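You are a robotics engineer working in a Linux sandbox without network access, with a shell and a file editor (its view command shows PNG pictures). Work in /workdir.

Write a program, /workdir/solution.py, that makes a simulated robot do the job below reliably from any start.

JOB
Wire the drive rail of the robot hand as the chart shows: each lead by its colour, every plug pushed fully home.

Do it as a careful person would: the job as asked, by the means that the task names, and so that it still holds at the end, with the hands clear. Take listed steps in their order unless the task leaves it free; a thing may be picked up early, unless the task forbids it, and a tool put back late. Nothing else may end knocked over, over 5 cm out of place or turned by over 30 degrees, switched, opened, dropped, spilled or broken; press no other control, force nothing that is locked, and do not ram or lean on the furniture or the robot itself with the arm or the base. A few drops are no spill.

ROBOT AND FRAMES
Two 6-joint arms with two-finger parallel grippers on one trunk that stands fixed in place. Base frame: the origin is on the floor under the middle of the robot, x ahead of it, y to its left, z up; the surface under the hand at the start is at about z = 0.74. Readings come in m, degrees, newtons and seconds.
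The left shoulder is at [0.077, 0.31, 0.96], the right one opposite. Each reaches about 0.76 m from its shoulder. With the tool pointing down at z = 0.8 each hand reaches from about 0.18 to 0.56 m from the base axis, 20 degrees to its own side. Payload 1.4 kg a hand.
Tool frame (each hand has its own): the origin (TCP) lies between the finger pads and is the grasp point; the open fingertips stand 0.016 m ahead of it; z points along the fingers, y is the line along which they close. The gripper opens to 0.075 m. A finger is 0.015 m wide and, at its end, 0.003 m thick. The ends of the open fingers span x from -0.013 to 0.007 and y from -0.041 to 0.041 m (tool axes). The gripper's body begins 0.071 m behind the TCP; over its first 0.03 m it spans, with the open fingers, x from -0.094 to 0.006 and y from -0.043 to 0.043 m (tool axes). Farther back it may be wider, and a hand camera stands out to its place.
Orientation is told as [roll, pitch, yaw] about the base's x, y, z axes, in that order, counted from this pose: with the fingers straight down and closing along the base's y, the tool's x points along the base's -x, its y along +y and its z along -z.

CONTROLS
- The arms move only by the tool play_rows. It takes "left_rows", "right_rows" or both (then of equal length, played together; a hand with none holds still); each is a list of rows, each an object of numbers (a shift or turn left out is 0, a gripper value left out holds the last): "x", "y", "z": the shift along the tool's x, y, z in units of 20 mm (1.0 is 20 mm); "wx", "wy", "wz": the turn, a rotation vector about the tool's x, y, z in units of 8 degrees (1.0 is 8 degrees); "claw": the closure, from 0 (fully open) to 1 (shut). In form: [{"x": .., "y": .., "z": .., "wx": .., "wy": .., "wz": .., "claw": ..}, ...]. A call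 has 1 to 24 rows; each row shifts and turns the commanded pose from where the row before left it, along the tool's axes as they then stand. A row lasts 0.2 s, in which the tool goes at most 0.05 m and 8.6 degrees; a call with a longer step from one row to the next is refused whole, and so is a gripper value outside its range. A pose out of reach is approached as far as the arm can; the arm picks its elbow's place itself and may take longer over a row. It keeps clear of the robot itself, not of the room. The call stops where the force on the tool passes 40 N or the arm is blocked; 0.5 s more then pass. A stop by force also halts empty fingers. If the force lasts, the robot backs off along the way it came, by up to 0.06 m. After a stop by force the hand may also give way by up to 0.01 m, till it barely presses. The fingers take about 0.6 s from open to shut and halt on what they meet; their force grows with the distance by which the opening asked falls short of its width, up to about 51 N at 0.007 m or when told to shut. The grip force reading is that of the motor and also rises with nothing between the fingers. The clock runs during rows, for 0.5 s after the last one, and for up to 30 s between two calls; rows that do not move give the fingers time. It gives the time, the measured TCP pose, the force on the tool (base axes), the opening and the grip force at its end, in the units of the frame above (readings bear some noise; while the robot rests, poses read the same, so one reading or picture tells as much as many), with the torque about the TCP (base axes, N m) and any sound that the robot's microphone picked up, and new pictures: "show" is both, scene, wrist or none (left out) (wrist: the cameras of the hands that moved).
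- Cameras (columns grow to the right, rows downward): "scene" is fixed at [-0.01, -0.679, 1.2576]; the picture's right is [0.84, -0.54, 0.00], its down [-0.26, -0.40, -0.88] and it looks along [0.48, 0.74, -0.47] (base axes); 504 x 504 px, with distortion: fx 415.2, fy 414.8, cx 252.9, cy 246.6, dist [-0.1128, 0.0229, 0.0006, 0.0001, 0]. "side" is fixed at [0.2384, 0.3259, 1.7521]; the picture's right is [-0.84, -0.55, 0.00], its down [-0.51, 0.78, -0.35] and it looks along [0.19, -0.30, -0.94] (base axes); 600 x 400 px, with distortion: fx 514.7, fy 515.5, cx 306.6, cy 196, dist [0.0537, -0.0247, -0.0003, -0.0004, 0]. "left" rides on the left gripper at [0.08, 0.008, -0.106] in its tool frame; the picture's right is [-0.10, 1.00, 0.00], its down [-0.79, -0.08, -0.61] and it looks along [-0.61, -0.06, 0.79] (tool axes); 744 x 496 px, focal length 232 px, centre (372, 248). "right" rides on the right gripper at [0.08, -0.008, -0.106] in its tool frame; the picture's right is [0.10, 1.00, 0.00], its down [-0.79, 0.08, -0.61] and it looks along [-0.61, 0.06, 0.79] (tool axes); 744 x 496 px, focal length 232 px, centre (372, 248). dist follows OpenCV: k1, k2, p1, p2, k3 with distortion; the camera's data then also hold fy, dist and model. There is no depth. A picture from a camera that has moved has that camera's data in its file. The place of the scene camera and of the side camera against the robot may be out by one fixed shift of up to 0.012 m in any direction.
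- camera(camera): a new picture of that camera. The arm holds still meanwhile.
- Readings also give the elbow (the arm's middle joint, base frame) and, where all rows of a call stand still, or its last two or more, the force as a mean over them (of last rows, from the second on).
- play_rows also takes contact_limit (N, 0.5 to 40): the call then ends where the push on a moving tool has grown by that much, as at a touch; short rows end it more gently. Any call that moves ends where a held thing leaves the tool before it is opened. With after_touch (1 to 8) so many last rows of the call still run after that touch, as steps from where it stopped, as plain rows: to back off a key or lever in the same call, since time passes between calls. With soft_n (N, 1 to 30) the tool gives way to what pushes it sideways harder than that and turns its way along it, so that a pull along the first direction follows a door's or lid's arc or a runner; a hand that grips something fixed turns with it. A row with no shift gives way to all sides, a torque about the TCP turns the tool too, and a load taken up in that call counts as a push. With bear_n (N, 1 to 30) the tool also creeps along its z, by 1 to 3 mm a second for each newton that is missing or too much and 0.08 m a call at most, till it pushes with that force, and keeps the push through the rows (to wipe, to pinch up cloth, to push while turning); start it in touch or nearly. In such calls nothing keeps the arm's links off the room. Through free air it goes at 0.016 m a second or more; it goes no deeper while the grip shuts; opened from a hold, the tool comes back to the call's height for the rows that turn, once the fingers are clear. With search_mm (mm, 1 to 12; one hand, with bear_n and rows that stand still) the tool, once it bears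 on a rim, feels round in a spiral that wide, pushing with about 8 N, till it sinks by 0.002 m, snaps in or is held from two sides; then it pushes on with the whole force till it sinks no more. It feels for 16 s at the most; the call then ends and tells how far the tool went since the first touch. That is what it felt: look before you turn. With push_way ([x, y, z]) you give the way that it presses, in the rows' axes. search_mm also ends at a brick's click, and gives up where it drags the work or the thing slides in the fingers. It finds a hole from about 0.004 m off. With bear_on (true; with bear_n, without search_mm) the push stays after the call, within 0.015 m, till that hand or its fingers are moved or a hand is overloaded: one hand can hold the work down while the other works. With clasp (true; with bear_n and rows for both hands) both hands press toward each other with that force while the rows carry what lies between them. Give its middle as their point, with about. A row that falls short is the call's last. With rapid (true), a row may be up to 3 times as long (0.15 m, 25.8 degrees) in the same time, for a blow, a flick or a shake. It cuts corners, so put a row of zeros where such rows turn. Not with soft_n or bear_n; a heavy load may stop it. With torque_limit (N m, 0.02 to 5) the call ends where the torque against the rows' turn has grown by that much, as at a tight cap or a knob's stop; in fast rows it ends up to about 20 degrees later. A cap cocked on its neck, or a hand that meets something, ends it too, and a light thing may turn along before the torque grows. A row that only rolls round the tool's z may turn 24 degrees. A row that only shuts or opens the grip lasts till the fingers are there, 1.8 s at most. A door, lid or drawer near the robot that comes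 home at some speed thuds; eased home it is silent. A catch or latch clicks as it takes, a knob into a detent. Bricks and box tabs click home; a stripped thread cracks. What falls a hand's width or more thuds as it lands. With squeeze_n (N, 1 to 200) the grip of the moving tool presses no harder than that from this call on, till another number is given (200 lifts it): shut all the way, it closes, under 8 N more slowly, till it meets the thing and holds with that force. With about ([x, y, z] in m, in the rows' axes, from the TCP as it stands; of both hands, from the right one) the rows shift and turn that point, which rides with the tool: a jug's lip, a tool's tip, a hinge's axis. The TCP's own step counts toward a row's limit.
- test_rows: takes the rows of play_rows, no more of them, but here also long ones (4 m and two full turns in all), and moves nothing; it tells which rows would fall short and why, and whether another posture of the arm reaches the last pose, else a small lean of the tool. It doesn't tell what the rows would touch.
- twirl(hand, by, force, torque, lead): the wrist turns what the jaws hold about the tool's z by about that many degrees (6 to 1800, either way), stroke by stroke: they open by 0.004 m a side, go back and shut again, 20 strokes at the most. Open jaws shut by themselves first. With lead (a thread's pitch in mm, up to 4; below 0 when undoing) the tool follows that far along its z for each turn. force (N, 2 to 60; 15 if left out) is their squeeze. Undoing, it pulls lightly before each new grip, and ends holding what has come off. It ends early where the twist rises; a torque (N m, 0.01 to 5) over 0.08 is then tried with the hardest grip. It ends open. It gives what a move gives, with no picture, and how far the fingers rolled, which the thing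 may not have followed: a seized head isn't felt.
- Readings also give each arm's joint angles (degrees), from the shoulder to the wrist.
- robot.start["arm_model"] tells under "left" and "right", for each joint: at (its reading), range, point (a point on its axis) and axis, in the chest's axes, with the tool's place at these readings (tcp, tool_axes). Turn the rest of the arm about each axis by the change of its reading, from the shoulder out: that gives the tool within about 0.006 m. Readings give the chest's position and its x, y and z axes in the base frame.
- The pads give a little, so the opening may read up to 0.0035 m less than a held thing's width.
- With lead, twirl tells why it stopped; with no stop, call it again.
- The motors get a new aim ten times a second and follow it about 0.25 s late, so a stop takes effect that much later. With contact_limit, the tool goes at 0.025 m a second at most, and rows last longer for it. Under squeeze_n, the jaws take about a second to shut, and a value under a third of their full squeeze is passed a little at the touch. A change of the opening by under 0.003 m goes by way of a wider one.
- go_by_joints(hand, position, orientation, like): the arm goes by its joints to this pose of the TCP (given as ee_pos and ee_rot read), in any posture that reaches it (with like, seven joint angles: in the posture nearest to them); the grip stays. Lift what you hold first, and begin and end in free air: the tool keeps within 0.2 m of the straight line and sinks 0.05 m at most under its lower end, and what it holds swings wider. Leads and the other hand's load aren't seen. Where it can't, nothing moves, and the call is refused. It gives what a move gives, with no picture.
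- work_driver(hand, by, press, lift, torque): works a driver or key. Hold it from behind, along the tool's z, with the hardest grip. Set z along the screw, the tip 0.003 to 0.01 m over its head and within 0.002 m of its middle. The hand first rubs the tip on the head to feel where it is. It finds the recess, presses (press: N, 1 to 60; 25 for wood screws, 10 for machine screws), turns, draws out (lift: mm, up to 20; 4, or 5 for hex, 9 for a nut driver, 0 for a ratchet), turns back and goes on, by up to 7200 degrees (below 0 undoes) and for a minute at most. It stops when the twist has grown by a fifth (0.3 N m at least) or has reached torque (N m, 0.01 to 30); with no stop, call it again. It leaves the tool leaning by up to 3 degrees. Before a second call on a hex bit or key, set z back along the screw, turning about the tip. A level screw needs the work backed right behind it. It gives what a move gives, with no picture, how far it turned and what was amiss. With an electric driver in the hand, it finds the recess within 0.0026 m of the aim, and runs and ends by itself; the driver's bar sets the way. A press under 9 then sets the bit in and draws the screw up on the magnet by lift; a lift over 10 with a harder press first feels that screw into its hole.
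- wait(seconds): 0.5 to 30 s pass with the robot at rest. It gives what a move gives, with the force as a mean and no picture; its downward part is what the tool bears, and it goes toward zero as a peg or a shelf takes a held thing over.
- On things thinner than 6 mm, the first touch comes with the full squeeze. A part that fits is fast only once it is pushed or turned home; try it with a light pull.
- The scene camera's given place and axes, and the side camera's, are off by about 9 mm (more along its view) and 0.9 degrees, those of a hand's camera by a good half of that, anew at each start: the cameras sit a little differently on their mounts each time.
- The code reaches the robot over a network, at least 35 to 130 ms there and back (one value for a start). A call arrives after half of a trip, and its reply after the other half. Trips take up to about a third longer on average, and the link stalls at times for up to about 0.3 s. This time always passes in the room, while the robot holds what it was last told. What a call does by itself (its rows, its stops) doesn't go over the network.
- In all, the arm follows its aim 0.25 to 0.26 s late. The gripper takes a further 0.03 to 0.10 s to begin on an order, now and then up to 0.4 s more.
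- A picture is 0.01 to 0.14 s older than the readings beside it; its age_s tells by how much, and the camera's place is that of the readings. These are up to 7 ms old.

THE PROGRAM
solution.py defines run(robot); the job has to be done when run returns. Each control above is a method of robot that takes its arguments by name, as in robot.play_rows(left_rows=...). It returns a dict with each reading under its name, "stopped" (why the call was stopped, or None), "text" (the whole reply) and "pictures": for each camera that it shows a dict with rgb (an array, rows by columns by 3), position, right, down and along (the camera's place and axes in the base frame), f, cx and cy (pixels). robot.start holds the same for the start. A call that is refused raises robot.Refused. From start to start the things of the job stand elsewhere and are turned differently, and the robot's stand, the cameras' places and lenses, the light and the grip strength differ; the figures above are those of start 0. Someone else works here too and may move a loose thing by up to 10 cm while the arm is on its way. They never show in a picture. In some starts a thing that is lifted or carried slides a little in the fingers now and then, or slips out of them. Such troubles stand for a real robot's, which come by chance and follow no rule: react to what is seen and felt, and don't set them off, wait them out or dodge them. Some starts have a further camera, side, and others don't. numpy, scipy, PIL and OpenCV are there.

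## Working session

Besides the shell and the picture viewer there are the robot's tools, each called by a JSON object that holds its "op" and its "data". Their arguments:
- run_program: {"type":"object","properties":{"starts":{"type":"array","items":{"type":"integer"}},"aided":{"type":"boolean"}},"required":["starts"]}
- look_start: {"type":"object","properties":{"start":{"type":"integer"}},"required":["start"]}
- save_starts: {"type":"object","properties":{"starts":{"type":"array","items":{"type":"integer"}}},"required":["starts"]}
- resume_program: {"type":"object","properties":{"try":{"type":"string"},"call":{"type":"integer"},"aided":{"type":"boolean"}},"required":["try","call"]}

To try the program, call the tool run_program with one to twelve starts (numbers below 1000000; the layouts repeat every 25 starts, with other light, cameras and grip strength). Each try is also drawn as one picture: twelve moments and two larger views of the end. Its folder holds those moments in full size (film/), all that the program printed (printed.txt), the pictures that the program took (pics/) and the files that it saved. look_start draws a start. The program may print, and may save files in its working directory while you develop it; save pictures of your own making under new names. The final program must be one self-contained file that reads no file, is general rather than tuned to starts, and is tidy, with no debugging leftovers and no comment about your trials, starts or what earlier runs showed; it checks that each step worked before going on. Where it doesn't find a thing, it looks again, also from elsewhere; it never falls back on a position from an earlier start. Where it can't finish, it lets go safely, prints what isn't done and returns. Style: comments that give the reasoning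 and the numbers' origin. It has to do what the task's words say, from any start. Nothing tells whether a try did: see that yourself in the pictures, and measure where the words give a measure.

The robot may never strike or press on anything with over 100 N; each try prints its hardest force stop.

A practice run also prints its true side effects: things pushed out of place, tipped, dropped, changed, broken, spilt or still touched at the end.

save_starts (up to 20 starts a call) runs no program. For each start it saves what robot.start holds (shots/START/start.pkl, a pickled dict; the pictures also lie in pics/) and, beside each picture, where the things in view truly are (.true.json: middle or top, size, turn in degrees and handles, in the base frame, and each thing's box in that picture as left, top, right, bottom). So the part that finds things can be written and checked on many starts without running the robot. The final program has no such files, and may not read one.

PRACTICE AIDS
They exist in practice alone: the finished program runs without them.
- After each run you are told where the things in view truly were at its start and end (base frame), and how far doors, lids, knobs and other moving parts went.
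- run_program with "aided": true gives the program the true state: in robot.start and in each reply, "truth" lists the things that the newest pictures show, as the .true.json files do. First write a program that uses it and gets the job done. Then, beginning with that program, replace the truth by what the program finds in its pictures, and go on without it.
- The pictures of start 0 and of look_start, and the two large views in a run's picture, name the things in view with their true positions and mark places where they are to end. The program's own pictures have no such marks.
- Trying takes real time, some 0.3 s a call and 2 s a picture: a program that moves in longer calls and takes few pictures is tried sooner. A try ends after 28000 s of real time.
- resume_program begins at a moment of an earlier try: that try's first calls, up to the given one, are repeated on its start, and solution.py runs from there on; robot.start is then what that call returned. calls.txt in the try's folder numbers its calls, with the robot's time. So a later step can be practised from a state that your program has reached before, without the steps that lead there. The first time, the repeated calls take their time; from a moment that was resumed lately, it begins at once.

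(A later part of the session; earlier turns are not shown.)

```bash
cd /workdir; cat src/f_hand.py; cat dbg.py
```

```text
# ---------------------------------------------------------------- the hands

FINGERS_DOWN = np.diag([-1.0, 1.0, -1.0])
OPENING = 75
PLACED = 8          # so many patches of the print, of 55 in all, fix a camera to about a millimetre
STIFFNESS = np.array([4400, 10000, 8000, 340, 340, 340])    # N mm a degree, from pressing on a module
# The outline of a finger's end (tool x, outward from its pad, tool z), from the front slope round to the back.
FINGER_END = np.array([(-16.7, 0, 4), (-4.4, 0, 16), (6, 0, 16), (6, 2.7, 16), (5.6, 5.2, 4)])


def tool_axes(pitch, yaw=0):
    """The tool's axes with the fingers leaning ahead by pitch degrees."""
    return rot((0, 0, yaw)) @ rot((0, -pitch, 0)) @ FINGERS_DOWN


def gripper_parts(opening):
    """Convex pieces of the hand, each as its corners in the tool's frame. The fingers are wedges."""
    cuts = [(16, -5, 2.7), (4, -16.7, 5.2), (-10, -30, 10), (-30, -48, 18), (-62, -76, 27)]    # z, front, thickness
    parts = [[(x, side * (opening / 2 + y), z) for z, front, thick in pair for x in (6, front) for y in (0, thick)]
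             for side in (1, -1) for pair in zip(cuts, cuts[1:])]
    parts.append([(x, y, z) for x in (6, -94) for y in (-48, 48) for z in (-62, -130)])
    return np.array(parts, float)


def gripper_points(opening):
    """A grid of points that fills these pieces."""
    steps = np.linspace([1, 0], [0, 1], 7)
    return np.einsum("ai,bj,ck,pijkd->pabcd", steps, steps, steps,
                     gripper_parts(opening).reshape(-1, 2, 2, 2, 3)).reshape(-1, 3)


def bent(joints, angles):
    """How the hand moves when the joints turn by these further degrees."""
    pose = Pose()
    for (point, axis), angle in zip(joints, angles):
        turn = rot(axis * angle)
        pose = pose * Pose(turn, point - turn @ point)
    return pose


class Hand:
    """One arm. Its readings are off by constant joint offsets, which the pictures of the rail reveal."""

    def __init__(self, robot, side):
        self.robot, self.side = robot, side
        self.model = {key: np.array(value) for key, value in robot.start["arm_model"][side].items()}
        self.used = self.model["axis"].any(1)       # the list has a seventh joint that never turns
        self.chain = list(zip(1000 * self.model["point"][self.used], self.model["axis"][self.used]))
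        self.chest = 1000 * np.array(robot.start["chest position"])
        self.heard = set()          # a latch snaps as it takes and pops as it lets go
        self.take(robot.start)
        self.aim = self.read        # the commanded pose, in the base frame
        self.mount = self.read.inv() * View(robot.start["pictures"][side]).read    # camera in the tool, as told
        self.lens = self.mount      # the same as seen from the fingertips
        self.errors = np.zeros(12)  # six joint offsets, the mount's shift and turn
        self.base = Pose()          # the base frame in the rail's frame
        self.rest = np.zeros(6)     # what the last picture showed beyond these errors
        self.sightings = []         # joints, told and true camera pose of each good picture of the rail
        self.white = (1, 1, 1)

    def take(self, reply):
        self.reply = reply
        turn = Rotation.from_euler("xyz", reply[self.side + "_ee_rot"], degrees=True).as_matrix()
        self.read = Pose(turn @ FINGERS_DOWN, 1000 * np.array(reply[self.side + "_ee_pos"]))
        self.width = 1000 * reply[self.side + "_grip_width"]
        self.force = np.array(reply[self.side + "_ft_force"])  #D
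        self.heard |= {sound for sound in ("snap", "pop") if sound in reply["text"]}
        self.angles = np.array(reply[self.side + "_joint angles"])[self.used]
        self.joints = self.kinematics(self.angles)[1]

    def kinematics(self, angles):
        """The tool's pose at these joint angles, and for each joint a point on its axis and that axis."""
        link, joints = Pose(t=self.chest), []
        for (point, axis), angle in zip(self.chain, angles - self.model["at"][self.used]):
            joints.append((link(point), link.R @ axis))
            link = link * bent([(point, axis)], [angle])
        return link * Pose(self.model["tool_axes"].T, 1000 * self.model["tcp"]), joints

    def reaches(self, goal):
        """Whether the arm gets to goal with all joints 5 degrees from their stops.

        The elbow has to stay bent by 45 degrees: a straighter arm is slow to come to rest.
        """
        aim, angles = self.aim_for(goal), self.angles
        for _ in range(40):
            tool, joints = self.kinematics(angles)
            miss = np.r_[aim.t - tool.t, 4 * turn_of(aim.R @ tool.R.T)]
            if norm(miss) < 1:
                low, high = self.model["range"][self.used].T
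                return angles[2] > 45 and ((angles > low + 5) & (angles < high - 5)).all()
            slope = np.array([np.r_[np.radians(np.cross(axis, tool.t - point)), 4 * axis] for point, axis in joints])
            angles = angles + np.clip(np.linalg.solve(slope @ slope.T + 0.05 * np.eye(6), slope @ miss), -12, 12)
        return False

    def clears_robot(self, goals):
        """Whether the arm keeps clear of the robot itself at these poses, and 8 mm nearer to the trunk."""
        aim = self.aim
        rows = self.rows([self.aim_for(goal.moved((x, 0, 0))) for goal in goals for x in (0, -8)], count=1)
        self.aim = aim
        return "fall short" not in self.robot.test_rows(**{self.side + "_rows": rows})["text"]

    def camera_by_joints(self, read, joints, base, errors):
        return base * bent(joints, errors[:6]) * read * Pose(rot(errors[9:]), errors[6:9])

    @property
    def pose(self):
        """The true TCP in the rail's frame."""
        camera = self.camera_by_joints(self.read * self.mount, self.joints, self.base, self.errors)
        return camera.moved(self.rest[:3], self.rest[3:]) * self.lens.inv()

    def look(self):
        """A picture, placed by the rail's print where that shows, else by the joints.

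        The soft arm may swing on after its motors rest, so a picture that the print doesn't confirm is retaken.
        """
        for again, reaches in enumerate(((7, 2), (9, 6, 2))):
            if again:
                self.take(self.robot.wait(seconds=1.5))
            view = View(self.robot.camera(camera=self.side)["pictures"][self.side], self.white)
            self.read = view.read * self.mount.inv()
            guess = self.camera_by_joints(view.read, self.joints, self.base, self.errors)
            view.pose, view.agree = follow_rail(view, guess, (2, 0.4), reaches)
            LOOKS.append((again, view.agree, view.pose.t - guess.t, turn_of(view.pose.R @ guess.R.T), self.angles, view.pose.t))  #D
            if view.agree >= PLACED and norm(view.pose.t - guess.t) < 3.5:
                break
        if view.agree >= PLACED:
            self.rest = np.r_[view.pose.t - guess.t, turn_of(view.pose.R @ guess.R.T)]
            if view.agree >= 20:
                self.sightings.append((self.joints, view.read, view.pose))
        else:
            view.pose = guess.moved(self.rest[:3], self.rest[3:])
        view.fingers = np.zeros_like(view.grey)
        for part in gripper_parts(self.width):
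            paint_hull(view.fingers, view.project(part, self.lens)[:, ::-1])
        return view

    def find_fingers(self, views):
        """Places the camera against the open fingers: they are dark in all views, the ground behind is not."""
        view = views[0]
        grey = np.max([v.grey for v in views], 0)
        points, normals = [], []
        for side in (1, -1):
            corners = FINGER_END * [1, side, 1] + [0, side * OPENING / 2, 0]
            for a, b, count in zip(corners, corners[1:], (10, 10, 4, 16)):
                step = np.diff(view.project([a, b], self.mount), axis=0)[0]
                points += [a + (b - a) * (k + 0.5) / count for k in range(count)]
                normals += [side * step[::-1] * [1, -1] / norm(step)] * count
        points, normals = np.array(points), np.array(normals)
        ground = np.median(sample(grey, view.project(points[None], self.mount) + 20 * normals))
        grey = cv2.GaussianBlur(np.minimum(grey, ground), (0, 0), 0.7)
        shift = np.zeros(3)
        for step, count, gap in ((1, 13, 1.5), (0.25, 6, 1), (0.08, 4, 1)):
            shifts = shift + step * np.mgrid[(slice(-count, count + 1),) * 3].reshape(3, -1).T
            uv = view.project(points - shifts[:, None], self.mount)
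            shift = shifts[(sample(grey, uv + gap * normals) - sample(grey, uv - gap * normals)).mean(1).argmax()]
        self.lens = self.mount.moved(shift)

    def aim_for(self, goal, push=None):
        """The command that brings the true TCP to goal; with push (a point and newtons), also presses there."""
        here = self.pose
        aim = self.read.moved((goal.t - here.t) @ self.base.R, turn_of(goal.R @ here.R.T) @ self.base.R)
        if push is None:
            return aim
        point, force = self.read(here.inv()(push[0])), np.asarray(push[1]) @ self.base.R
        torques = np.array([axis @ np.cross(point - on_axis, force) for on_axis, axis in self.joints])
        return bent(self.joints, torques / STIFFNESS) * aim

    def rows(self, aims, step=25, turn=7, count=None):
        """Rows from the present command through aims, at most step mm and turn degrees each."""
        rows = []
        for aim in aims:
            shift, spin = aim.t - self.aim.t, turn_of(aim.R @ self.aim.R.T)
            n = count or int(max(1, np.ceil(norm(shift) / step), np.ceil(norm(spin) / turn)))
            for _ in range(n):
                rows.append(dict(zip(("x", "y", "z", "wx", "wy", "wz"),
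                                     map(float, np.r_[shift @ self.aim.R / 20, spin @ self.aim.R / 8] / n))))
                self.aim = self.aim.moved(shift / n, spin / n)
        return rows

    def play(self, rows):
        """Plays rows, 24 a call. Gives False if they were stopped or fell short."""
        for first in range(0, len(rows), 24):
            self.take(self.robot.play_rows(**{self.side + "_rows": rows[first:first + 24]}))
            if self.reply["stopped"] or "out of reach" in self.reply["text"]:
                self.aim = self.read        # the robot has then set its command to where the hand is
                return False
        return True

    def move(self, *path, step=25, opening=None, settle=0):
        """Takes the true TCP along path; settle adds so many rows of rest."""
        rows = self.rows([self.aim_for(goal) for goal in path], step)
        if opening is not None:
            rows[0]["claw"] = 1 - opening / OPENING
        return self.play(rows + [{}] * settle)

    @property
    def lag(self):
        """How far the command lies beyond the hand, in the rail's axes."""
        return self.base.R @ (self.aim.t - self.read.t)

    def steer(self, *goals):
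        """Takes the TCP to each goal in turn, to 2.5 mm if it can. Gives False if something is in the way.

        Friction and weight hold the hand up to 12 mm off its aim, but steadily so. Each aim therefore lies
        beyond its goal by what was missing before.
        """
        trim = self.lag
        for goal in goals:
            for again in (True, True, False):
                if not self.move(goal.moved(trim), step=7, settle=1):
                    return False
                miss = goal.t - self.pose.t
                STEER.append((self.side, goal.t, trim.copy(), miss, goal is goals[-1]))  #D
                trim += 0.8 * miss
                if norm(miss) > 7 and (goal is goals[-1] or not again):
                    say("    steer off", goal.t, miss)  #D
                    return False
                if norm(miss) < 2.5:
                    break
        return True

    def grip(self, opening):
        self.play([{"claw": 1 - opening / OPENING}])


def calibrate(hands):
    """Fits the base's place and each arm's errors to the pictures of the rail and of the fingers."""
    def parts(x):
        return Pose(rot((0, 0, x[3])), x[:3]), x[4:].reshape(-1, 12)

    # Sizes of the errors: the task names up to 6 degrees at the hand with only some mm, so most of it
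    # is in the wrist, and 5 mm and half a degree for the mount.
    usual = np.tile([1, 1, 1, 3, 3, 3, 4, 4, 4, 0.5, 0.5, 0.5], len(hands))

    def misses(x):
        base, all_errors = parts(x)
        out = [x[4:] / usual, [(x[2] + TABLE_Z) / 5]]
        for hand, errors in zip(hands, all_errors):
            for joints, read, seen in hand.sightings[:8] + hand.sightings[8:][-24:]:
                pose = hand.camera_by_joints(read, joints, base, errors)
                out += [(pose.t - seen.t) / 0.7, turn_of(pose.R @ seen.R.T) / 0.15]
            if hand.lens is not hand.mount:
                mount = hand.mount * Pose(rot(errors[9:]), errors[6:9])
                out.append((mount.inv()((0, 0, 10)) - hand.lens.inv()((0, 0, 10))) / 0.6)
        return np.concatenate(out)

    x = np.r_[hands[0].base.t, turn_of(hands[0].base.R)[2], *(hand.errors for hand in hands)]
    for _ in range(3):
        miss = misses(x)
        slope = np.array([(misses(x + step) - miss) / 0.01 for step in 0.01 * np.eye(len(x))]).T
        x -= np.linalg.lstsq(slope, miss, rcond=None)[0]
    base, all_errors = parts(x)
    for hand, errors in zip(hands, all_errors):
        hand.base, hand.errors, hand.rest = base, errors, np.zeros(6)


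def table_white(view):
    """The table's colour before the rail, scaled to a mean of one."""
    x, y = np.mgrid[-20:-200:-4, 0:-700:-4]
    uv = view.project(np.stack([x, y, 0 * x], -1))
    colour = np.median(sample(view.rgb, uv)[view.inside(uv) & (uv[..., 1] < 200)], 0)
    return colour / colour.mean()


def find_bearings(robot):
    """Finds the rail and calibrates both arms on it. Gives the hands, or None if the rail isn't found."""
    hands = [Hand(robot, "left"), Hand(robot, "right")]
    views = {hand: [View(robot.start["pictures"][hand.side])] for hand in hands}
    # In the base frame: x, the left hand's y, z, lean and yaw. The right hand keeps 400 mm beside it.
    places = [(400, 220, 890, 35, 0), (400, 340, 860, 30, 0), (310, 380, 920, 8, 0), (330, 300, 900, 15, -35),
              (310, 220, 930, 8, 0), (330, 140, 900, 15, 35), (310, 70, 920, 8, 0), (400, 100, 860, 30, 0)]
    spares = [(x, y, z, pitch, 0) for x, z, pitch in ((340, 900, 35), (390, 920, 20)) for y in (80, 220, 360)]
    for k, (x, y, z, pitch, yaw) in enumerate(places + spares):
        if k >= len(places) and min(len(hand.sightings) for hand in hands) >= 5:
            break
        aims = [Pose(tool_axes(pitch, yaw), (x, y - 400 * k, z)) for k in range(2)]
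        count = max(6, *(int(norm(aim.t - hand.aim.t) / 40) + 1 for hand, aim in zip(hands, aims)))
        rows = {hand.side + "_rows": hand.rows([aim], count=count) + [{"claw": 0}] * 4
                for hand, aim in zip(hands, aims)}
        reply = robot.play_rows(**rows, show="wrist")
        for hand in hands:
            hand.take(reply)
            if reply["stopped"] or f"{hand.side} hand out of reach" in reply["text"]:
                hand.aim = hand.read
            view = View(reply["pictures"][hand.side])
            guess = hand.camera_by_joints(view.read, hand.joints, hand.base, hand.errors)
            view.pose, view.agree = follow_rail(view, guess, (8, 2), (9, 6, 2))
            if view.agree < 15 and not yaw:
                view.pose, view.agree = search_rail(view)
            say(f"cal {hand.side} {view.agree}", extra_text(hand))  #D
            if view.agree >= 15:
                view.pose, view.agree = follow_rail(view, view.pose, (20, 4), (2,))
                hand.sightings.append((hand.joints, view.read, view.pose))
            views[hand].append(view)
        if any(hand.sightings for hand in hands):
            calibrate(hands)
    if min(len(hand.sightings) for hand in hands) < 2:
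        return None
    for hand in hands:
        hand.white = table_white(max((v for v in views[hand] if v.agree >= 15), key=lambda v: v.pose.t[2]))
        hand.find_fingers(views[hand])
    calibrate(hands)
    return hands

# ---- development only
import pickle
np.set_printoptions(suppress=True, linewidth=200, precision=1)
LOG = []
def ang(P): return Rotation.from_matrix(P.R).as_euler('xyz', degrees=True)
def tang(P): return Rotation.from_matrix(P.R @ FINGERS_DOWN).as_euler('xyz', degrees=True)
def draw(view, colour, pose, name, size=(110, 90), k=4, extra=()):
    im = cv2.resize(np.clip((view.rgb/255)**.75*280, 0, 255).astype(np.uint8), None, fx=k, fy=k, interpolation=cv2.INTER_CUBIC)
    pts, _ = outline(view, colour, pose)
    for p in view.project(pose(pts[::2])): cv2.circle(im, tuple(np.round(p*k+(k-1)/2).astype(int)), 1, (255, 0, 255), -1)
    cv2.drawMarker(im, tuple(np.round(view.project(pose([NOSE[colour], 0, 0]))*k+(k-1)/2).astype(int)), (255, 255, 255), 0, 8)
    for e in extra: cv2.drawMarker(im, tuple(np.round(view.project(e)*k+(k-1)/2).astype(int)), (0, 255, 255), 1, 8)
    c = view.project(pose([-10, 0, 0])); x0 = int(np.clip(c[0]-size[0]/2, 0, 744-size[0]))*k; y0 = int(np.clip(c[1]-size[1]/2, 0, 496-size[1]))*k
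    im = im[y0:y0+size[1]*k, x0:x0+size[0]*k][::-1, ::-1, ::-1].copy()
    cv2.putText(im, name, (4, 14), 0, .5, (255, 255, 255), 1)
    LOG.append(im); cv2.imwrite(f'd{len(LOG):03d}.png', im)
def truth_plugs(hand,reply=None):
    out=[]
    for t in (reply or hand.reply)['truth']:
        if 'plug' in t['name']:
            c=t['name'].split()[0]; L=BODY+BOOT+NOSE[c]
            out.append((c,hand.base*Pose(rot((0,0,t['yaw']+90)),1000*np.array(t['centre']))*Pose(t=(L/2-NOSE[c],0,0))))
    return out
def extra_text(h): return ' | '.join(l[:110] for l in h.reply['text'].split('\n') if not l.startswith(('left_','right_','chest','time','stops so far')) and 'joints allow' not in l)
TXT=[]
def say(*a):
    t=' '.join(map(str,a)); TXT.append(t); open('log.txt','a').write(t+'\n')
def save_state(name,hands,**more):
    pickle.dump(([{k:(('P',v.R,v.t) if isinstance(v,Pose) else v) for k,v in h.__dict__.items() if k!='robot'} for h in hands],{k:(('P',v.R,v.t) if isinstance(v,Pose) else v) for k,v in more.items()}),open(name,'wb'))
def load_state(name,robot):
    hs,more=pickle.load(open(name,'rb')); out=[]
    fix=lambda d:{k:(Pose(v[1],v[2]) if isinstance(v,tuple) and len(v)==3 and isinstance(v[0],str) and v[0]=='P' else v) for k,v in d.items()}
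    for d in hs:
        h=Hand.__new__(Hand); h.__dict__=fix(d); h.robot=robot; out.append(h)
    return out,fix(more)
def show_map(view,found,z=7,box=None):
    im=np.stack([table_map(view,np.ascontiguousarray(view.rgb[...,k]),z) for k in (2,1,0)],-1)
    im=cv2.resize(np.clip((im/255)**.75*280,0,255).astype(np.uint8),None,fx=2,fy=2,interpolation=cv2.INTER_CUBIC)
    for c,p,sh in found:
        q=(onto_plane(view,p(np.array([[-36,0,0],[NOSE[c],0,0.]])),z)-MAP_CORNER)*2+.5
        cv2.arrowedLine(im,tuple(map(int,q[0,::-1])),tuple(map(int,q[1,::-1])),(255,0,255),1,cv2.LINE_AA)
    return im[::-1,::-1]
import time
REC=[]; MAPS=[]; T0=time.time()
def plain(v): return ('P',v.R,v.t) if isinstance(v,Pose) else v
def fmt(v): return f'{v:.2f}' if isinstance(v,(float,np.floating)) else f'{v.t}' if isinstance(v,Pose) else str(v)
def rec(view,name,colour,**kw): REC.append(dict(name=name,colour=colour,read=view.read.t,pose=plain(view.pose),white=view.white,fingers=np.packbits(view.fingers>0),**{k:plain(v) for k,v in kw.items()}))
def note(h,view,name,colour,plug,**kw):
    rec(view,name,colour,side=h.side,plug=plug,tool=h.pose,lens=h.lens,width=h.width,**kw)
    say(f"  {h.reply['time_s']:.0f} {h.side[0]} d{len(LOG)+1} {name}: {plug.t} {ang(plug)}",*[f'{k} {fmt(v)}' for k,v in kw.items()],f"w {h.width:.1f} n {view.agree}",extra_text(h))
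    draw(view,colour,plug,name)
def note_map(view,name,costs=None,around=None):
    rec(view,name,None,plugs={c:[plain(p) for p in v] for c,v in view.plugs.items()})
    im=show_map(view,[(c,p,0) for c,v in view.plugs.items() for p in v],CORD)[::-1,::-1].copy()
    txt=''
    if costs is not None:
        path,length=view.paths[costs.argmin()]; txt=f'{np.sort(costs)[:3]} len {3*len(path)-3}/{length:.0f}'
        cv2.polylines(im,[np.round(path[:,::-1]*2).astype(np.int32)],False,(0,255,255),1)
    if around is not None:
        cv2.polylines(im,[np.round((around.cord[:,:2]-MAP_CORNER)[:,::-1]*2).astype(np.int32)],False,(255,255,0),1); txt=f'{middle_of(around.plug)} {ang(around.plug)}'
    c=int(np.clip(2*(view.pose.t[1]-MAP_CORNER[1]),500,1820)); im=im[120:,c-500:c+500][::-1,::-1].copy(); MAPS.append(0); cv2.putText(im,f'{len(MAPS)} {name}',(8,700),0,1.2,(255,255,255),2)
    cv2.imwrite(f'm{len(MAPS):03d}.jpg',im)
    say(f' m{len(MAPS)}',name,txt,''.join(c[0]*len(v) for c,v in view.plugs.items()),f'n {view.agree}')
def seat_gap(view,colour,u):
    seen,share=fit_plug([view],colour,socket_pose(u),(3,0.3,0.3,.3,.3,.3)); return f'{seen.t[0]:.1f}/{share:.2f}'
MOVES=[]; LOOKS=[]; STEER=[]; _play=Hand.play
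def play(self,rows):
    r=_play(self,rows); MOVES.append((self.side,plain(self.aim),plain(self.read),self.angles,self.force,len(rows),self.reply['time_s'],None if r else self.reply['text']))
    if not r: say('    STOP',self.side,self.pose.t,extra_text(self))
    return r
Hand.play=play
def dump(w):
    pickle.dump((REC,MOVES),open('rec.pkl','wb')); pickle.dump(LOOKS,open('looks.pkl','wb')); pickle.dump(STEER,open('steer.pkl','wb')); n=lambda k:sum(k in t for t in TXT)
    print(f'seated {len(w.seated)} real {time.time()-T0:.0f}',*[f'{k.strip()}={n(k)}' for k in ('miss','NOSNAP','STOP','pinch:','  turn','gone','WRONG','unsure','slid!','  tip ','again','blind','way along','steer off','POP') if n(k)])
def mishap(hand, first): pass
```

```bash
cd /workdir; sed -n 1,400p src/g_job.py
```

```text
# ---------------------------------------------------------------- the job

# The chart: each lead's colour and its two sockets, in mm along the rail from the supply's.
LEADS = [("red", 0, 216), ("yellow", 78, 254), ("blue", 151, 292),
         ("green", 330, 387), ("green", 427, 481), ("green", 521, 575), ("green", 615, 669)]
SOCKETS = {u: colour for colour, *sockets in LEADS for u in sockets}
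PITCH = 35          # at this lean the fingers' sloping fronts clear the modules when a plug is home
HEEL = np.array([6, 0, 16])     # the fingers' lowest corner when they lean ahead
HEEL_ON_PLUG = np.array([-9, 0, -5.5])      # from the body's middle; it leaves 11 mm of pad on the body
HOVER = (0, 0, 45)  # from where the hand takes a last look before it comes down
TRAVEL_Z = 110      # the empty hand's way, over all cords
CARRY_Z = 66        # a carried plug's way, over seated plugs (48 mm) with room for the arm's sag
HOME = 1.3          # a gap is measured to 1 mm, and a plug that isn't latched stands out by 2.5 mm or more
LINKED = 40         # a cord seen all the way costs under 0, one hidden for 100 mm about this much


class Stuck(Exception):
    """The work can't go on."""


def tool_on(place, pitch, height):
    """The tool with its heel height mm over a point of the table, heading along the x axis of place."""
    axes = tool_axes(pitch, yaw_of(place))
    return Pose(axes, np.r_[place.t[:2], height] - axes @ HEEL)


def heel_place(plug, turn):
    """Where the heel belongs on this plug; turn is 180 for fingers that face its cord."""
    return plug * Pose(rot((0, 0, turn)), (-BODY / 2, 0, 0)) * Pose(t=HEEL_ON_PLUG)


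def grasp_pose(plug, pitch=PITCH, turn=0):
    heel = heel_place(plug, turn)
    return tool_on(heel, pitch, max(heel.t[2], 1.5))


def descent(tool, heights=(24, 14, 0)):
    """Stages of the way down. The last two begin just over a plug's top, where the hand can still be set right."""
    return [tool.moved((0, 0, height)) for height in heights]


def clearance(colour, held):
    """How far the fingers stay from the modules when the plug, held like this, is home; 7 mm if all is exact."""
    x, _, z = held.inv()(gripper_points(GRIP_READS[colour])).T
    return -x[z + SOCKET_Z < FACE_Z[1]].max()


def lift_off(tool, plug):
    """The tool's way up with a plug. It goes backward too, so that the nose lifts no other cord."""
    back = -plug.R[:, 0] * [1, 1, 0]
    return [tool.moved(12 * back + (0, 0, 8)), tool.moved(20 * back + (0, 0, CARRY_Z - plug.t[2]))]


def route(plug, u, pitch=PITCH):
    """The poses that a hand must reach to take this plug to socket u and press it in."""
    grasp, home = grasp_pose(plug, pitch), grasp_pose(socket_pose(u), pitch)
    return [grasp.moved(HOVER), grasp, *lift_off(grasp, plug), home.moved((-40, 0, 25)), home.moved((10, 0, 0))]


def lane_poses(lane, pitch):
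    """The tool's poses along a lane, beginning 15 mm behind the place where the fingers land."""
    return [tool_on(place, pitch, 2) for place in (lane[0] * Pose(t=(-15, 0, 0)), *lane)]


def tool_at(colour, held, u, tip):
    """The tool's pose that puts the held plug square before socket u, its tip so far from the socket's mouth."""
    return socket_pose(u).moved(np.subtract(tip, (NOSE[colour], 0, 0))) * held.inv()


def tip_at(hand, colour, held, u):
    """Where the readings put the held plug's tip, from the mouth of socket u."""
    return (hand.pose * held)((NOSE[colour], 0, 0)) - socket_pose(u).t


def holds(hand, colour):
    return hand.width > GRIP_READS[colour] - 1.5


def u_of(plug):
    return -middle_of(plug)[1]


def best_fit(fits):
    """Of several fits the first, unless another matches clearly better."""
    return max(fits, key=lambda fit: fit[1] + 0.15 * (fit is fits[0]))


def fit_gripped(view, colour, plug, tool, turn):
    """Fits a plug that lay at this pose before the jaws shut on it; they centre it and square it up.

    It lies flat, or with its nose down if the boot rests on another cord.
    """
    side = tool.R[:, 1] * (-1 if turn else 1)
    up = np.cross(plug.R[:, 0] * [1, 1, 0], side)
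    up /= norm(up)
    flat = Pose(np.c_[np.cross(side, up), side, up], tool(tool.inv()(plug.t) * [1, 0, 1]))
    return best_fit([fit_plug([view], colour, flat * Pose(rot((0, tilt, 0))), (1, 0.05, 0.7, 0.1, 0.3, 0.1),
                              (4, 2.5, 1.5, 1.5)) for tilt in (0, 6, 12)])


def fit_seated(view, u):
    """Fits the plug in socket u. One that has come loose also leans the way its cord pulls."""
    home = socket_pose(u)
    return best_fit([fit_plug([view], SOCKETS[u], home, [3] + [0.3] * 5)]
                    + [fit_plug([view], SOCKETS[u], home * Pose(rot((0, 0, yaw))) * Pose(t=(-6, 0, 0)),
                                (3, 1.5, 1.5, 0.3, 3, 5)) for yaw in (-12, 0, 12)])


class Wiring:
    def __init__(self, hands):
        self.hands = hands
        self.out = list(hands)      # the hands that aren't parked
        self.seated = set()         # the sockets that hold their plug
        self.proud = set()          # those of them whose plug stood out at the last check
        self.mislaid = False        # whether a plug left the fingers at a socket, and may be stuck in it
        self.loose = {}             # for each colour the plugs on the table at the last survey, from the left
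        self.came_from = {}         # for each socket where its plug lay
        self.tried = Counter()      # how often each way of taking the present plug has been tried
        self.last_roll = 1
        self.trim = np.zeros(3)     # by how much the hand trails its aim on the way into a socket

    def wired(self, lead):
        return set(lead[1:]) <= self.seated

    # ------------------------------------------------------------ getting about

    def travel(self, hand, goal, opening=None):
        """Takes the empty hand to goal, over the cords. Gives whether it got there."""
        if hand not in self.out:
            self.out.append(hand)
        hand.rest = np.zeros(6)     # that held for the last posture only
        for _ in range(3):
            path = [p.moved((0, 0, TRAVEL_Z - p.t[2])) for p in (hand.pose, goal) if p.t[2] < TRAVEL_Z - 15]
            if goal.t[2] >= TRAVEL_Z - 15:
                there = hand.move(*path, goal, step=35, opening=opening, settle=4)
            else:
                there = hand.move(*path, step=35, opening=opening) and hand.move(goal, settle=2)
            if there and norm(hand.pose.t - goal.t) < 15:       # friction and weight leave up to 12 mm
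                return True
            say("    travel off", hand.pose.t - goal.t, hand.aim.t - hand.read.t)  #D
            if norm(hand.lag) > 15:
                hand.aim = hand.read
        return False

    def park(self, but=None):
        for hand in [hand for hand in self.out if hand is not but]:
            self.travel(hand, hand.base * Pose(tool_axes(20), (320, 430 if hand.side == "left" else -430, 900)))
            self.out.remove(hand)

    def hand_for(self, *goals):
        """The hand on the side of these poses, or the other if only that one reaches them all; else None.

        The hand that isn't needed is parked.
        """
        side = np.mean([self.hands[0].base.inv()(goal.t)[1] for goal in goals])
        side += sum(50 if hand.side == "left" else -50 for hand in self.out)
        for hand in self.hands if side > 0 else self.hands[::-1]:
            if all(hand.reaches(goal) for goal in goals):
                self.park(but=hand)
                if hand.clears_robot(goals):
                    return hand
        return None

    def fits(self, tool, opening):
        """Whether the hand there is clear of the modules, the stop button on top of them, and seated plugs."""
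        x, y, z = tool(gripper_points(opening)).T
        hit = (x > -3) & (y < 45) & (y > -740) & (z < np.where(abs(y + 78) < 30, 116, 86))
        half = np.select([x > -BODY - 2, x > -BODY - BOOT - 2], [9.5, 5])
        for u in self.seated:
            hit |= (abs(y + u) < half) & (abs(z - SOCKET_Z) < half)
        return not hit.any()

    # ------------------------------------------------------------ looking

    def look_from(self, u, cameras):
        """A picture from the first of these camera places (x, z, the tool's lean) that a hand reaches.

        Where none is reached, or the rail's print doesn't place the picture, places beside them are tried.
        """
        tries = sorted((abs(aside) / 50 + back / 25 + k / 2, aside, back, *camera) for k, camera in enumerate(cameras)
                       for aside in range(-400, 401, 50) for back in (0, 30, 60))
        blind = 0
        for _, aside, back, x, z, pitch in tries:
            axes = tool_axes(pitch)
            goal = Pose(axes, [x - back, -u - aside, z] - axes @ self.hands[0].mount.t)
            hand = self.fits(goal, OPENING) and self.hand_for(goal)
            if hand:
                self.travel(hand, goal, OPENING)
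                view = hand.look()
                if view.agree >= PLACED or blind == 3:
                    return view
                say("    blind", goal.t, pitch)  #D
                blind += 1
        raise Stuck("no hand reaches a place to look from")

    def look_down(self, x, u, height, pitches):
        """A picture from above with the loose plugs in it; x is in the middle of what the fingers don't hide."""
        # That part runs from 9 degrees behind the tool's z to the fingertips, 31 degrees ahead of it.
        view = self.look_from(u, [(x - height * np.tan(np.radians([pitch - 9, pitch + 31])).mean(), height, pitch)
                                  for pitch in pitches])
        taken = [view.project(middle_of(socket_pose(u))) for u in self.seated]
        view.plugs = {colour: [p for p in find_plugs(view, colour)
                               if all(norm(view.project(middle_of(p)) - uv) > 8 for uv in taken)] for colour in HUES}
        return view

    def overview(self, u, x=-145):
        """From 290 mm up the picture takes in the table from the rail to its edge."""
        return self.look_down(x, u, 290, (12, 20))

    def close_view(self, plug, aside):
        x, y, _ = plug((-BODY - BOOT, 0, 0))
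        return self.look_down(min(x, -60), aside - y, 230, (5, 15, 25))

    def survey(self, shift=(0, 0)):
        """Notes all loose plugs, each from the picture that shows it most nearly from above."""
        calibrate(self.hands)
        places = np.array([40, 330, 620]) + shift[1]
        found = []
        for u in places if self.hands[0] in self.out else places[::-1]:
            view = self.overview(u, shift[0] - 145)
            note_map(view, "survey")  #D
            found += [(abs(plug.t[1] - view.pose.t[1]), colour, plug, view)
                      for colour, plugs in view.plugs.items() for plug in plugs]
        self.loose = {colour: [] for colour in HUES}
        for aside, colour, plug, view in sorted(found, key=lambda f: f[0]):
            if (aside < 230 or not 0 < u_of(plug) < 660) and not nearest(self.loose[colour], plug, 14):
                plug.view = view
                self.loose[colour] = sorted(self.loose[colour] + [plug], key=u_of)

    def find_partner(self, colour, u, v, first=0):
        """The other end of the lead in socket u, which belongs in socket v; None if there is no such plug."""
        claims = []

        def support(plug):
            return sum(lead if nearest([other], plug, 12) else -lead for other, lead in claims)

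        places = [(-135, 0), (-160, 70), (-160, -70), (-90, 0), (-210, 0), (-145, 200), (-145, -200)]
        for x, shift in places[first:] + places[:first]:
            view = self.overview((u + v) / 2 + shift, x)
            plugs = view.plugs[colour] + [socket_pose(v)] * (v in self.seated)
            if colour != "green" or not plugs:
                note_map(view, "partner")  #D
                if plugs:
                    return plugs[0]
                continue
            # All bus leads look alike, so the cord is followed. Where cords touch, one picture may not settle
            # it; each then counts by its lead over the next best plug.
            costs = link_costs(view, socket_pose(u), plugs)
            note_map(view, "partner", costs)  #D
            best, second = np.sort(np.r_[costs, LINKED + 10])[:2]
            if costs.min() < 2 * LINKED:
                claims.append((plugs[costs.argmin()], second - best if costs.min() < LINKED else 1))
                if support(claims[-1][0]) > 18:
                    break
        if claims and max(support(p) for p, _ in claims) <= 18: say("  unsure", [round(float(support(p))) for p, _ in claims])  #D
        return max((plug for plug, _ in claims), key=support, default=None)

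    # ------------------------------------------------------------ gripping and carrying

    def fetch(self, hand, plug, pitch, lane):
        """Runs the open fingers along the cord onto the plug, grips it and draws it back to where they landed.

        They shove other cords ahead of them. Gives the plug's new pose, or None if they didn't get to it.
        """
        behind, landing, halfway = lane_poses(lane, pitch)
        before = tool_on(plug * Pose(t=(-BODY - 12, 0, 0)), pitch, 2)      # the tips are 3 mm short of the body
        if not (hand.move(landing.moved(HOVER), step=12)
                and hand.steer(*descent(landing), halfway, before, grasp_pose(plug, pitch))):
            return None
        hand.grip(0)
        held = hand.pose.inv() * plug
        if hand.width > 8:      # the way back is 5 mm higher, so the heel clears a cord that lies across it
            hand.steer(*(p.moved((0, 0, 5)) for p in (before, halfway, behind)), behind)
        return hand.pose * held

    def pick(self, hand, colour, plug, pitch=PITCH, turn=0, lane=()):
        """Grips the plug. Gives its pose in the tool's frame, or None with the fingers open again."""
        opening = WIDTH[colour] + 9
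        if not self.travel(hand, grasp_pose(plug, pitch, turn).moved(HOVER), opening):
            return None
        view = hand.look()
        seen, share = fit_plug([view], colour, plug, (2.5, 3, 1, 2, 1, 3))
        note(hand, view, "hover", colour, seen, share=share, moved=seen.t - plug.t)  #D
        if share < 0.35:
            return None
        if lane:
            there = seen = self.fetch(hand, seen, pitch, lane)
        else:
            there = hand.steer(*descent(grasp_pose(seen, pitch, turn)))
        for again in (True, False):
            if not there:
                break
            hand.grip(0)
            view = hand.look()
            seen, share = fit_gripped(view, colour, seen, hand.pose, turn)
            covered = covered_share(view, colour, seen)
            ahead, _, high = heel_place(seen, turn).inv()(hand.pose(HEEL))
            note(hand, view, "shut", colour, seen, share=share, heel=hand.pose(HEEL)[2], covered=covered, ahead=ahead, high=high)  #D
            if colour == "green" and abs(hand.width - ON_SIDE_READS) < 0.8:
                self.tip_over(hand, seen)
                return None
            if abs(hand.width - GRIP_READS[colour]) > 1 or share < 0.25 or covered > 0.08:
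                break
            if -4.5 < ahead < 3 and high < 3:       # else the fingers would meet the module, or hold too little
                return hand.pose.inv() * seen
            hand.grip(opening)
            there = again and hand.steer(*descent(grasp_pose(seen, pitch, turn), (6, 0)))
        self.let_go(hand, opening)
        return None

    def tip_over(self, hand, plug):
        """Rolls a held bus plug that lay on its side past its tipping angle of 42 degrees and lets it settle."""
        held = hand.pose.inv() * plug
        self.last_roll = -self.last_roll        # if the cord's twist undid the last try, the other way helps it
        for roll in self.last_roll * np.array([65, 55, -65, -55]):
            tool = plug * Pose(rot((roll, 0, 0))) * held.inv()
            tool = tool.moved((0, 0, 3 - tool(gripper_points(22))[:, 2].min()))
            path = [hand.pose.moved((0, 0, 20)), tool.moved((0, 0, 12)), tool]
            away = tool.moved(-25 * tool.R[:, 2])
            if self.fits(tool, 22) and all(hand.reaches(pose) for pose in path + [away]):
                say("  tip", roll, (tool * held).t)  #D
                if hand.move(*path[:2], step=10) and hand.steer(*path[1:]):
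                    hand.grip(22)
                    hand.move(away, step=8)
                break
        self.let_go(hand, 22)

    def carry(self, hand, colour, *legs):
        """Follows each leg of poses; False if the plug left the fingers or its cord holds the hand back."""
        for leg in legs:
            there = hand.move(*leg, step=16) and norm(hand.pose.t - leg[-1].t) < 18
            say("    carry", hand.pose.t - leg[-1].t, f"w {hand.width:.1f}", extra_text(hand))  #D
            mishap(hand, leg is legs[0])  #D
            if not (there and holds(hand, colour)):
                return False
        return True

    def let_go(self, hand, opening):
        """Opens and backs away. The command keeps its sideways lead, so the fingers don't brush what they held."""
        hand.grip(opening)
        here, back = hand.pose.moved(hand.lag * [1, 1, 0]), hand.pose.R[:, 2] * [-1, -1, 0]
        hand.move(here.moved(10 * back + (0, 0, 25)), here.moved(35 * back + (0, 0, 55)), step=15)

    def lay_down(self, hand, colour, tool):
        """Takes the plug, if the hand still has it, over the cords and down to where the tool has this pose."""
        if holds(hand, colour):
            here = hand.pose
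            high = max(here.t[2], tool.t[2] + CARRY_Z - AXIS_Z)
            if hand.move(*(p.moved((0, 0, high - p.t[2])) for p in (here, tool)), step=16):
                hand.steer(*descent(tool, (14, 0.5)))
        self.let_go(hand, WIDTH[colour] + 8)

    # ------------------------------------------------------------ at the socket

    def held_now(self, hand, colour, held):
        """The plug's pose in the tool after a new look, as it may have slid between the fingers.

        From behind, a fit is good to only 5 degrees and 4 mm along the plug, so it counts only if the old
        pose clearly fails to match.
        """
        view = hand.look()
        plug = seen = hand.pose * held
        before = fit_plug([view], colour, plug, [0.3] * 6, (1.5,))[1]
        for reaches in ((8, 5, 3, 2, 1.5), (3, 2, 1.5), (3, 2, 1.5)):
            seen, share = fit_plug([view], colour, seen, (2, 0.3, 3, 0.3, 4, 0.3), reaches)
        points = outline(view, colour, plug)[0]
        shift = norm(view.project(seen(points)) - view.project(plug(points))).mean()
        tilt = norm(turn_of(seen.R @ plug.R.T))
        slid = share > max(0.72, before + 0.25) and (shift > 2.5 or tilt > 6)
        note(hand, view, "standoff", colour, plug, before=before, share=share, px=shift, off=plug.inv()(middle_of(seen)) + [13, 0, 0], da=ang(plug.inv() * seen)[1], SLID="slid!" if slid else "", clear=clearance(colour, hand.pose.inv() * seen if slid else held))  #D
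        return hand.pose.inv() * seen if slid else held

    def press(self, hand, colour, held, u, *steps):
        """Steps: where the plug's tip is to be against socket u, and the push there. Gives how deep it reads."""
        aims = [hand.aim_for(tool_at(colour, held, u, self.trim + tip), (socket_pose(u)(tip), (force, 0, 0)))
                for tip, force in steps]
        hand.play(hand.rows(aims, 4 if max(abs(force) for _, force in steps) <= 10 else 8) + [{}])
        say(f"     F{steps[-1][1]} {tip_at(hand, colour, held, u)}{'S' * ('snap' in hand.reply['text'])}{'P' * ('pop' in hand.reply['text'])}")  #D
        return tip_at(hand, colour, held, u)[0]

    def push_home(self, hand, colour, held, u):
        """Presses harder step by step, to one step beyond the latch's snap. Gives whether the nose is in."""
        for force in (16, 21, 26, 30, 30, 33):      # the robot stops itself at 40 N
            depth, y, z = tip_at(hand, colour, held, u)
            last = "snap" in hand.heard or (u in self.seated and force > 26)
            depth = self.press(hand, colour, held, u, ((min(depth + 2, NOSE[colour] + 1), y, z), force))
            inside = depth > 7.5        # caught on the socket's rim it reads up to 6.3 mm, as the arm gives
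            if last or not inside:
                break
        self.press(hand, colour, held, u, (tip_at(hand, colour, held, u) - self.trim, 0))
        say("    in" if "snap" in hand.heard else "    again" if u in self.seated else "    NOSNAP" if force > 16 else "    jam")  #D
        return inside

    def pull_out(self, hand, colour, held, u):
        """Draws the held plug straight out of socket u, no harder than needed."""
        self.trim = np.zeros(3)
        for force in (6, 12, 18, 24, 30):
            depth, y, z = tip_at(hand, colour, held, u)
            if self.press(hand, colour, held, u, ((depth - 4, y, z), -force)) < -4:     # it reads ahead of the plug
```

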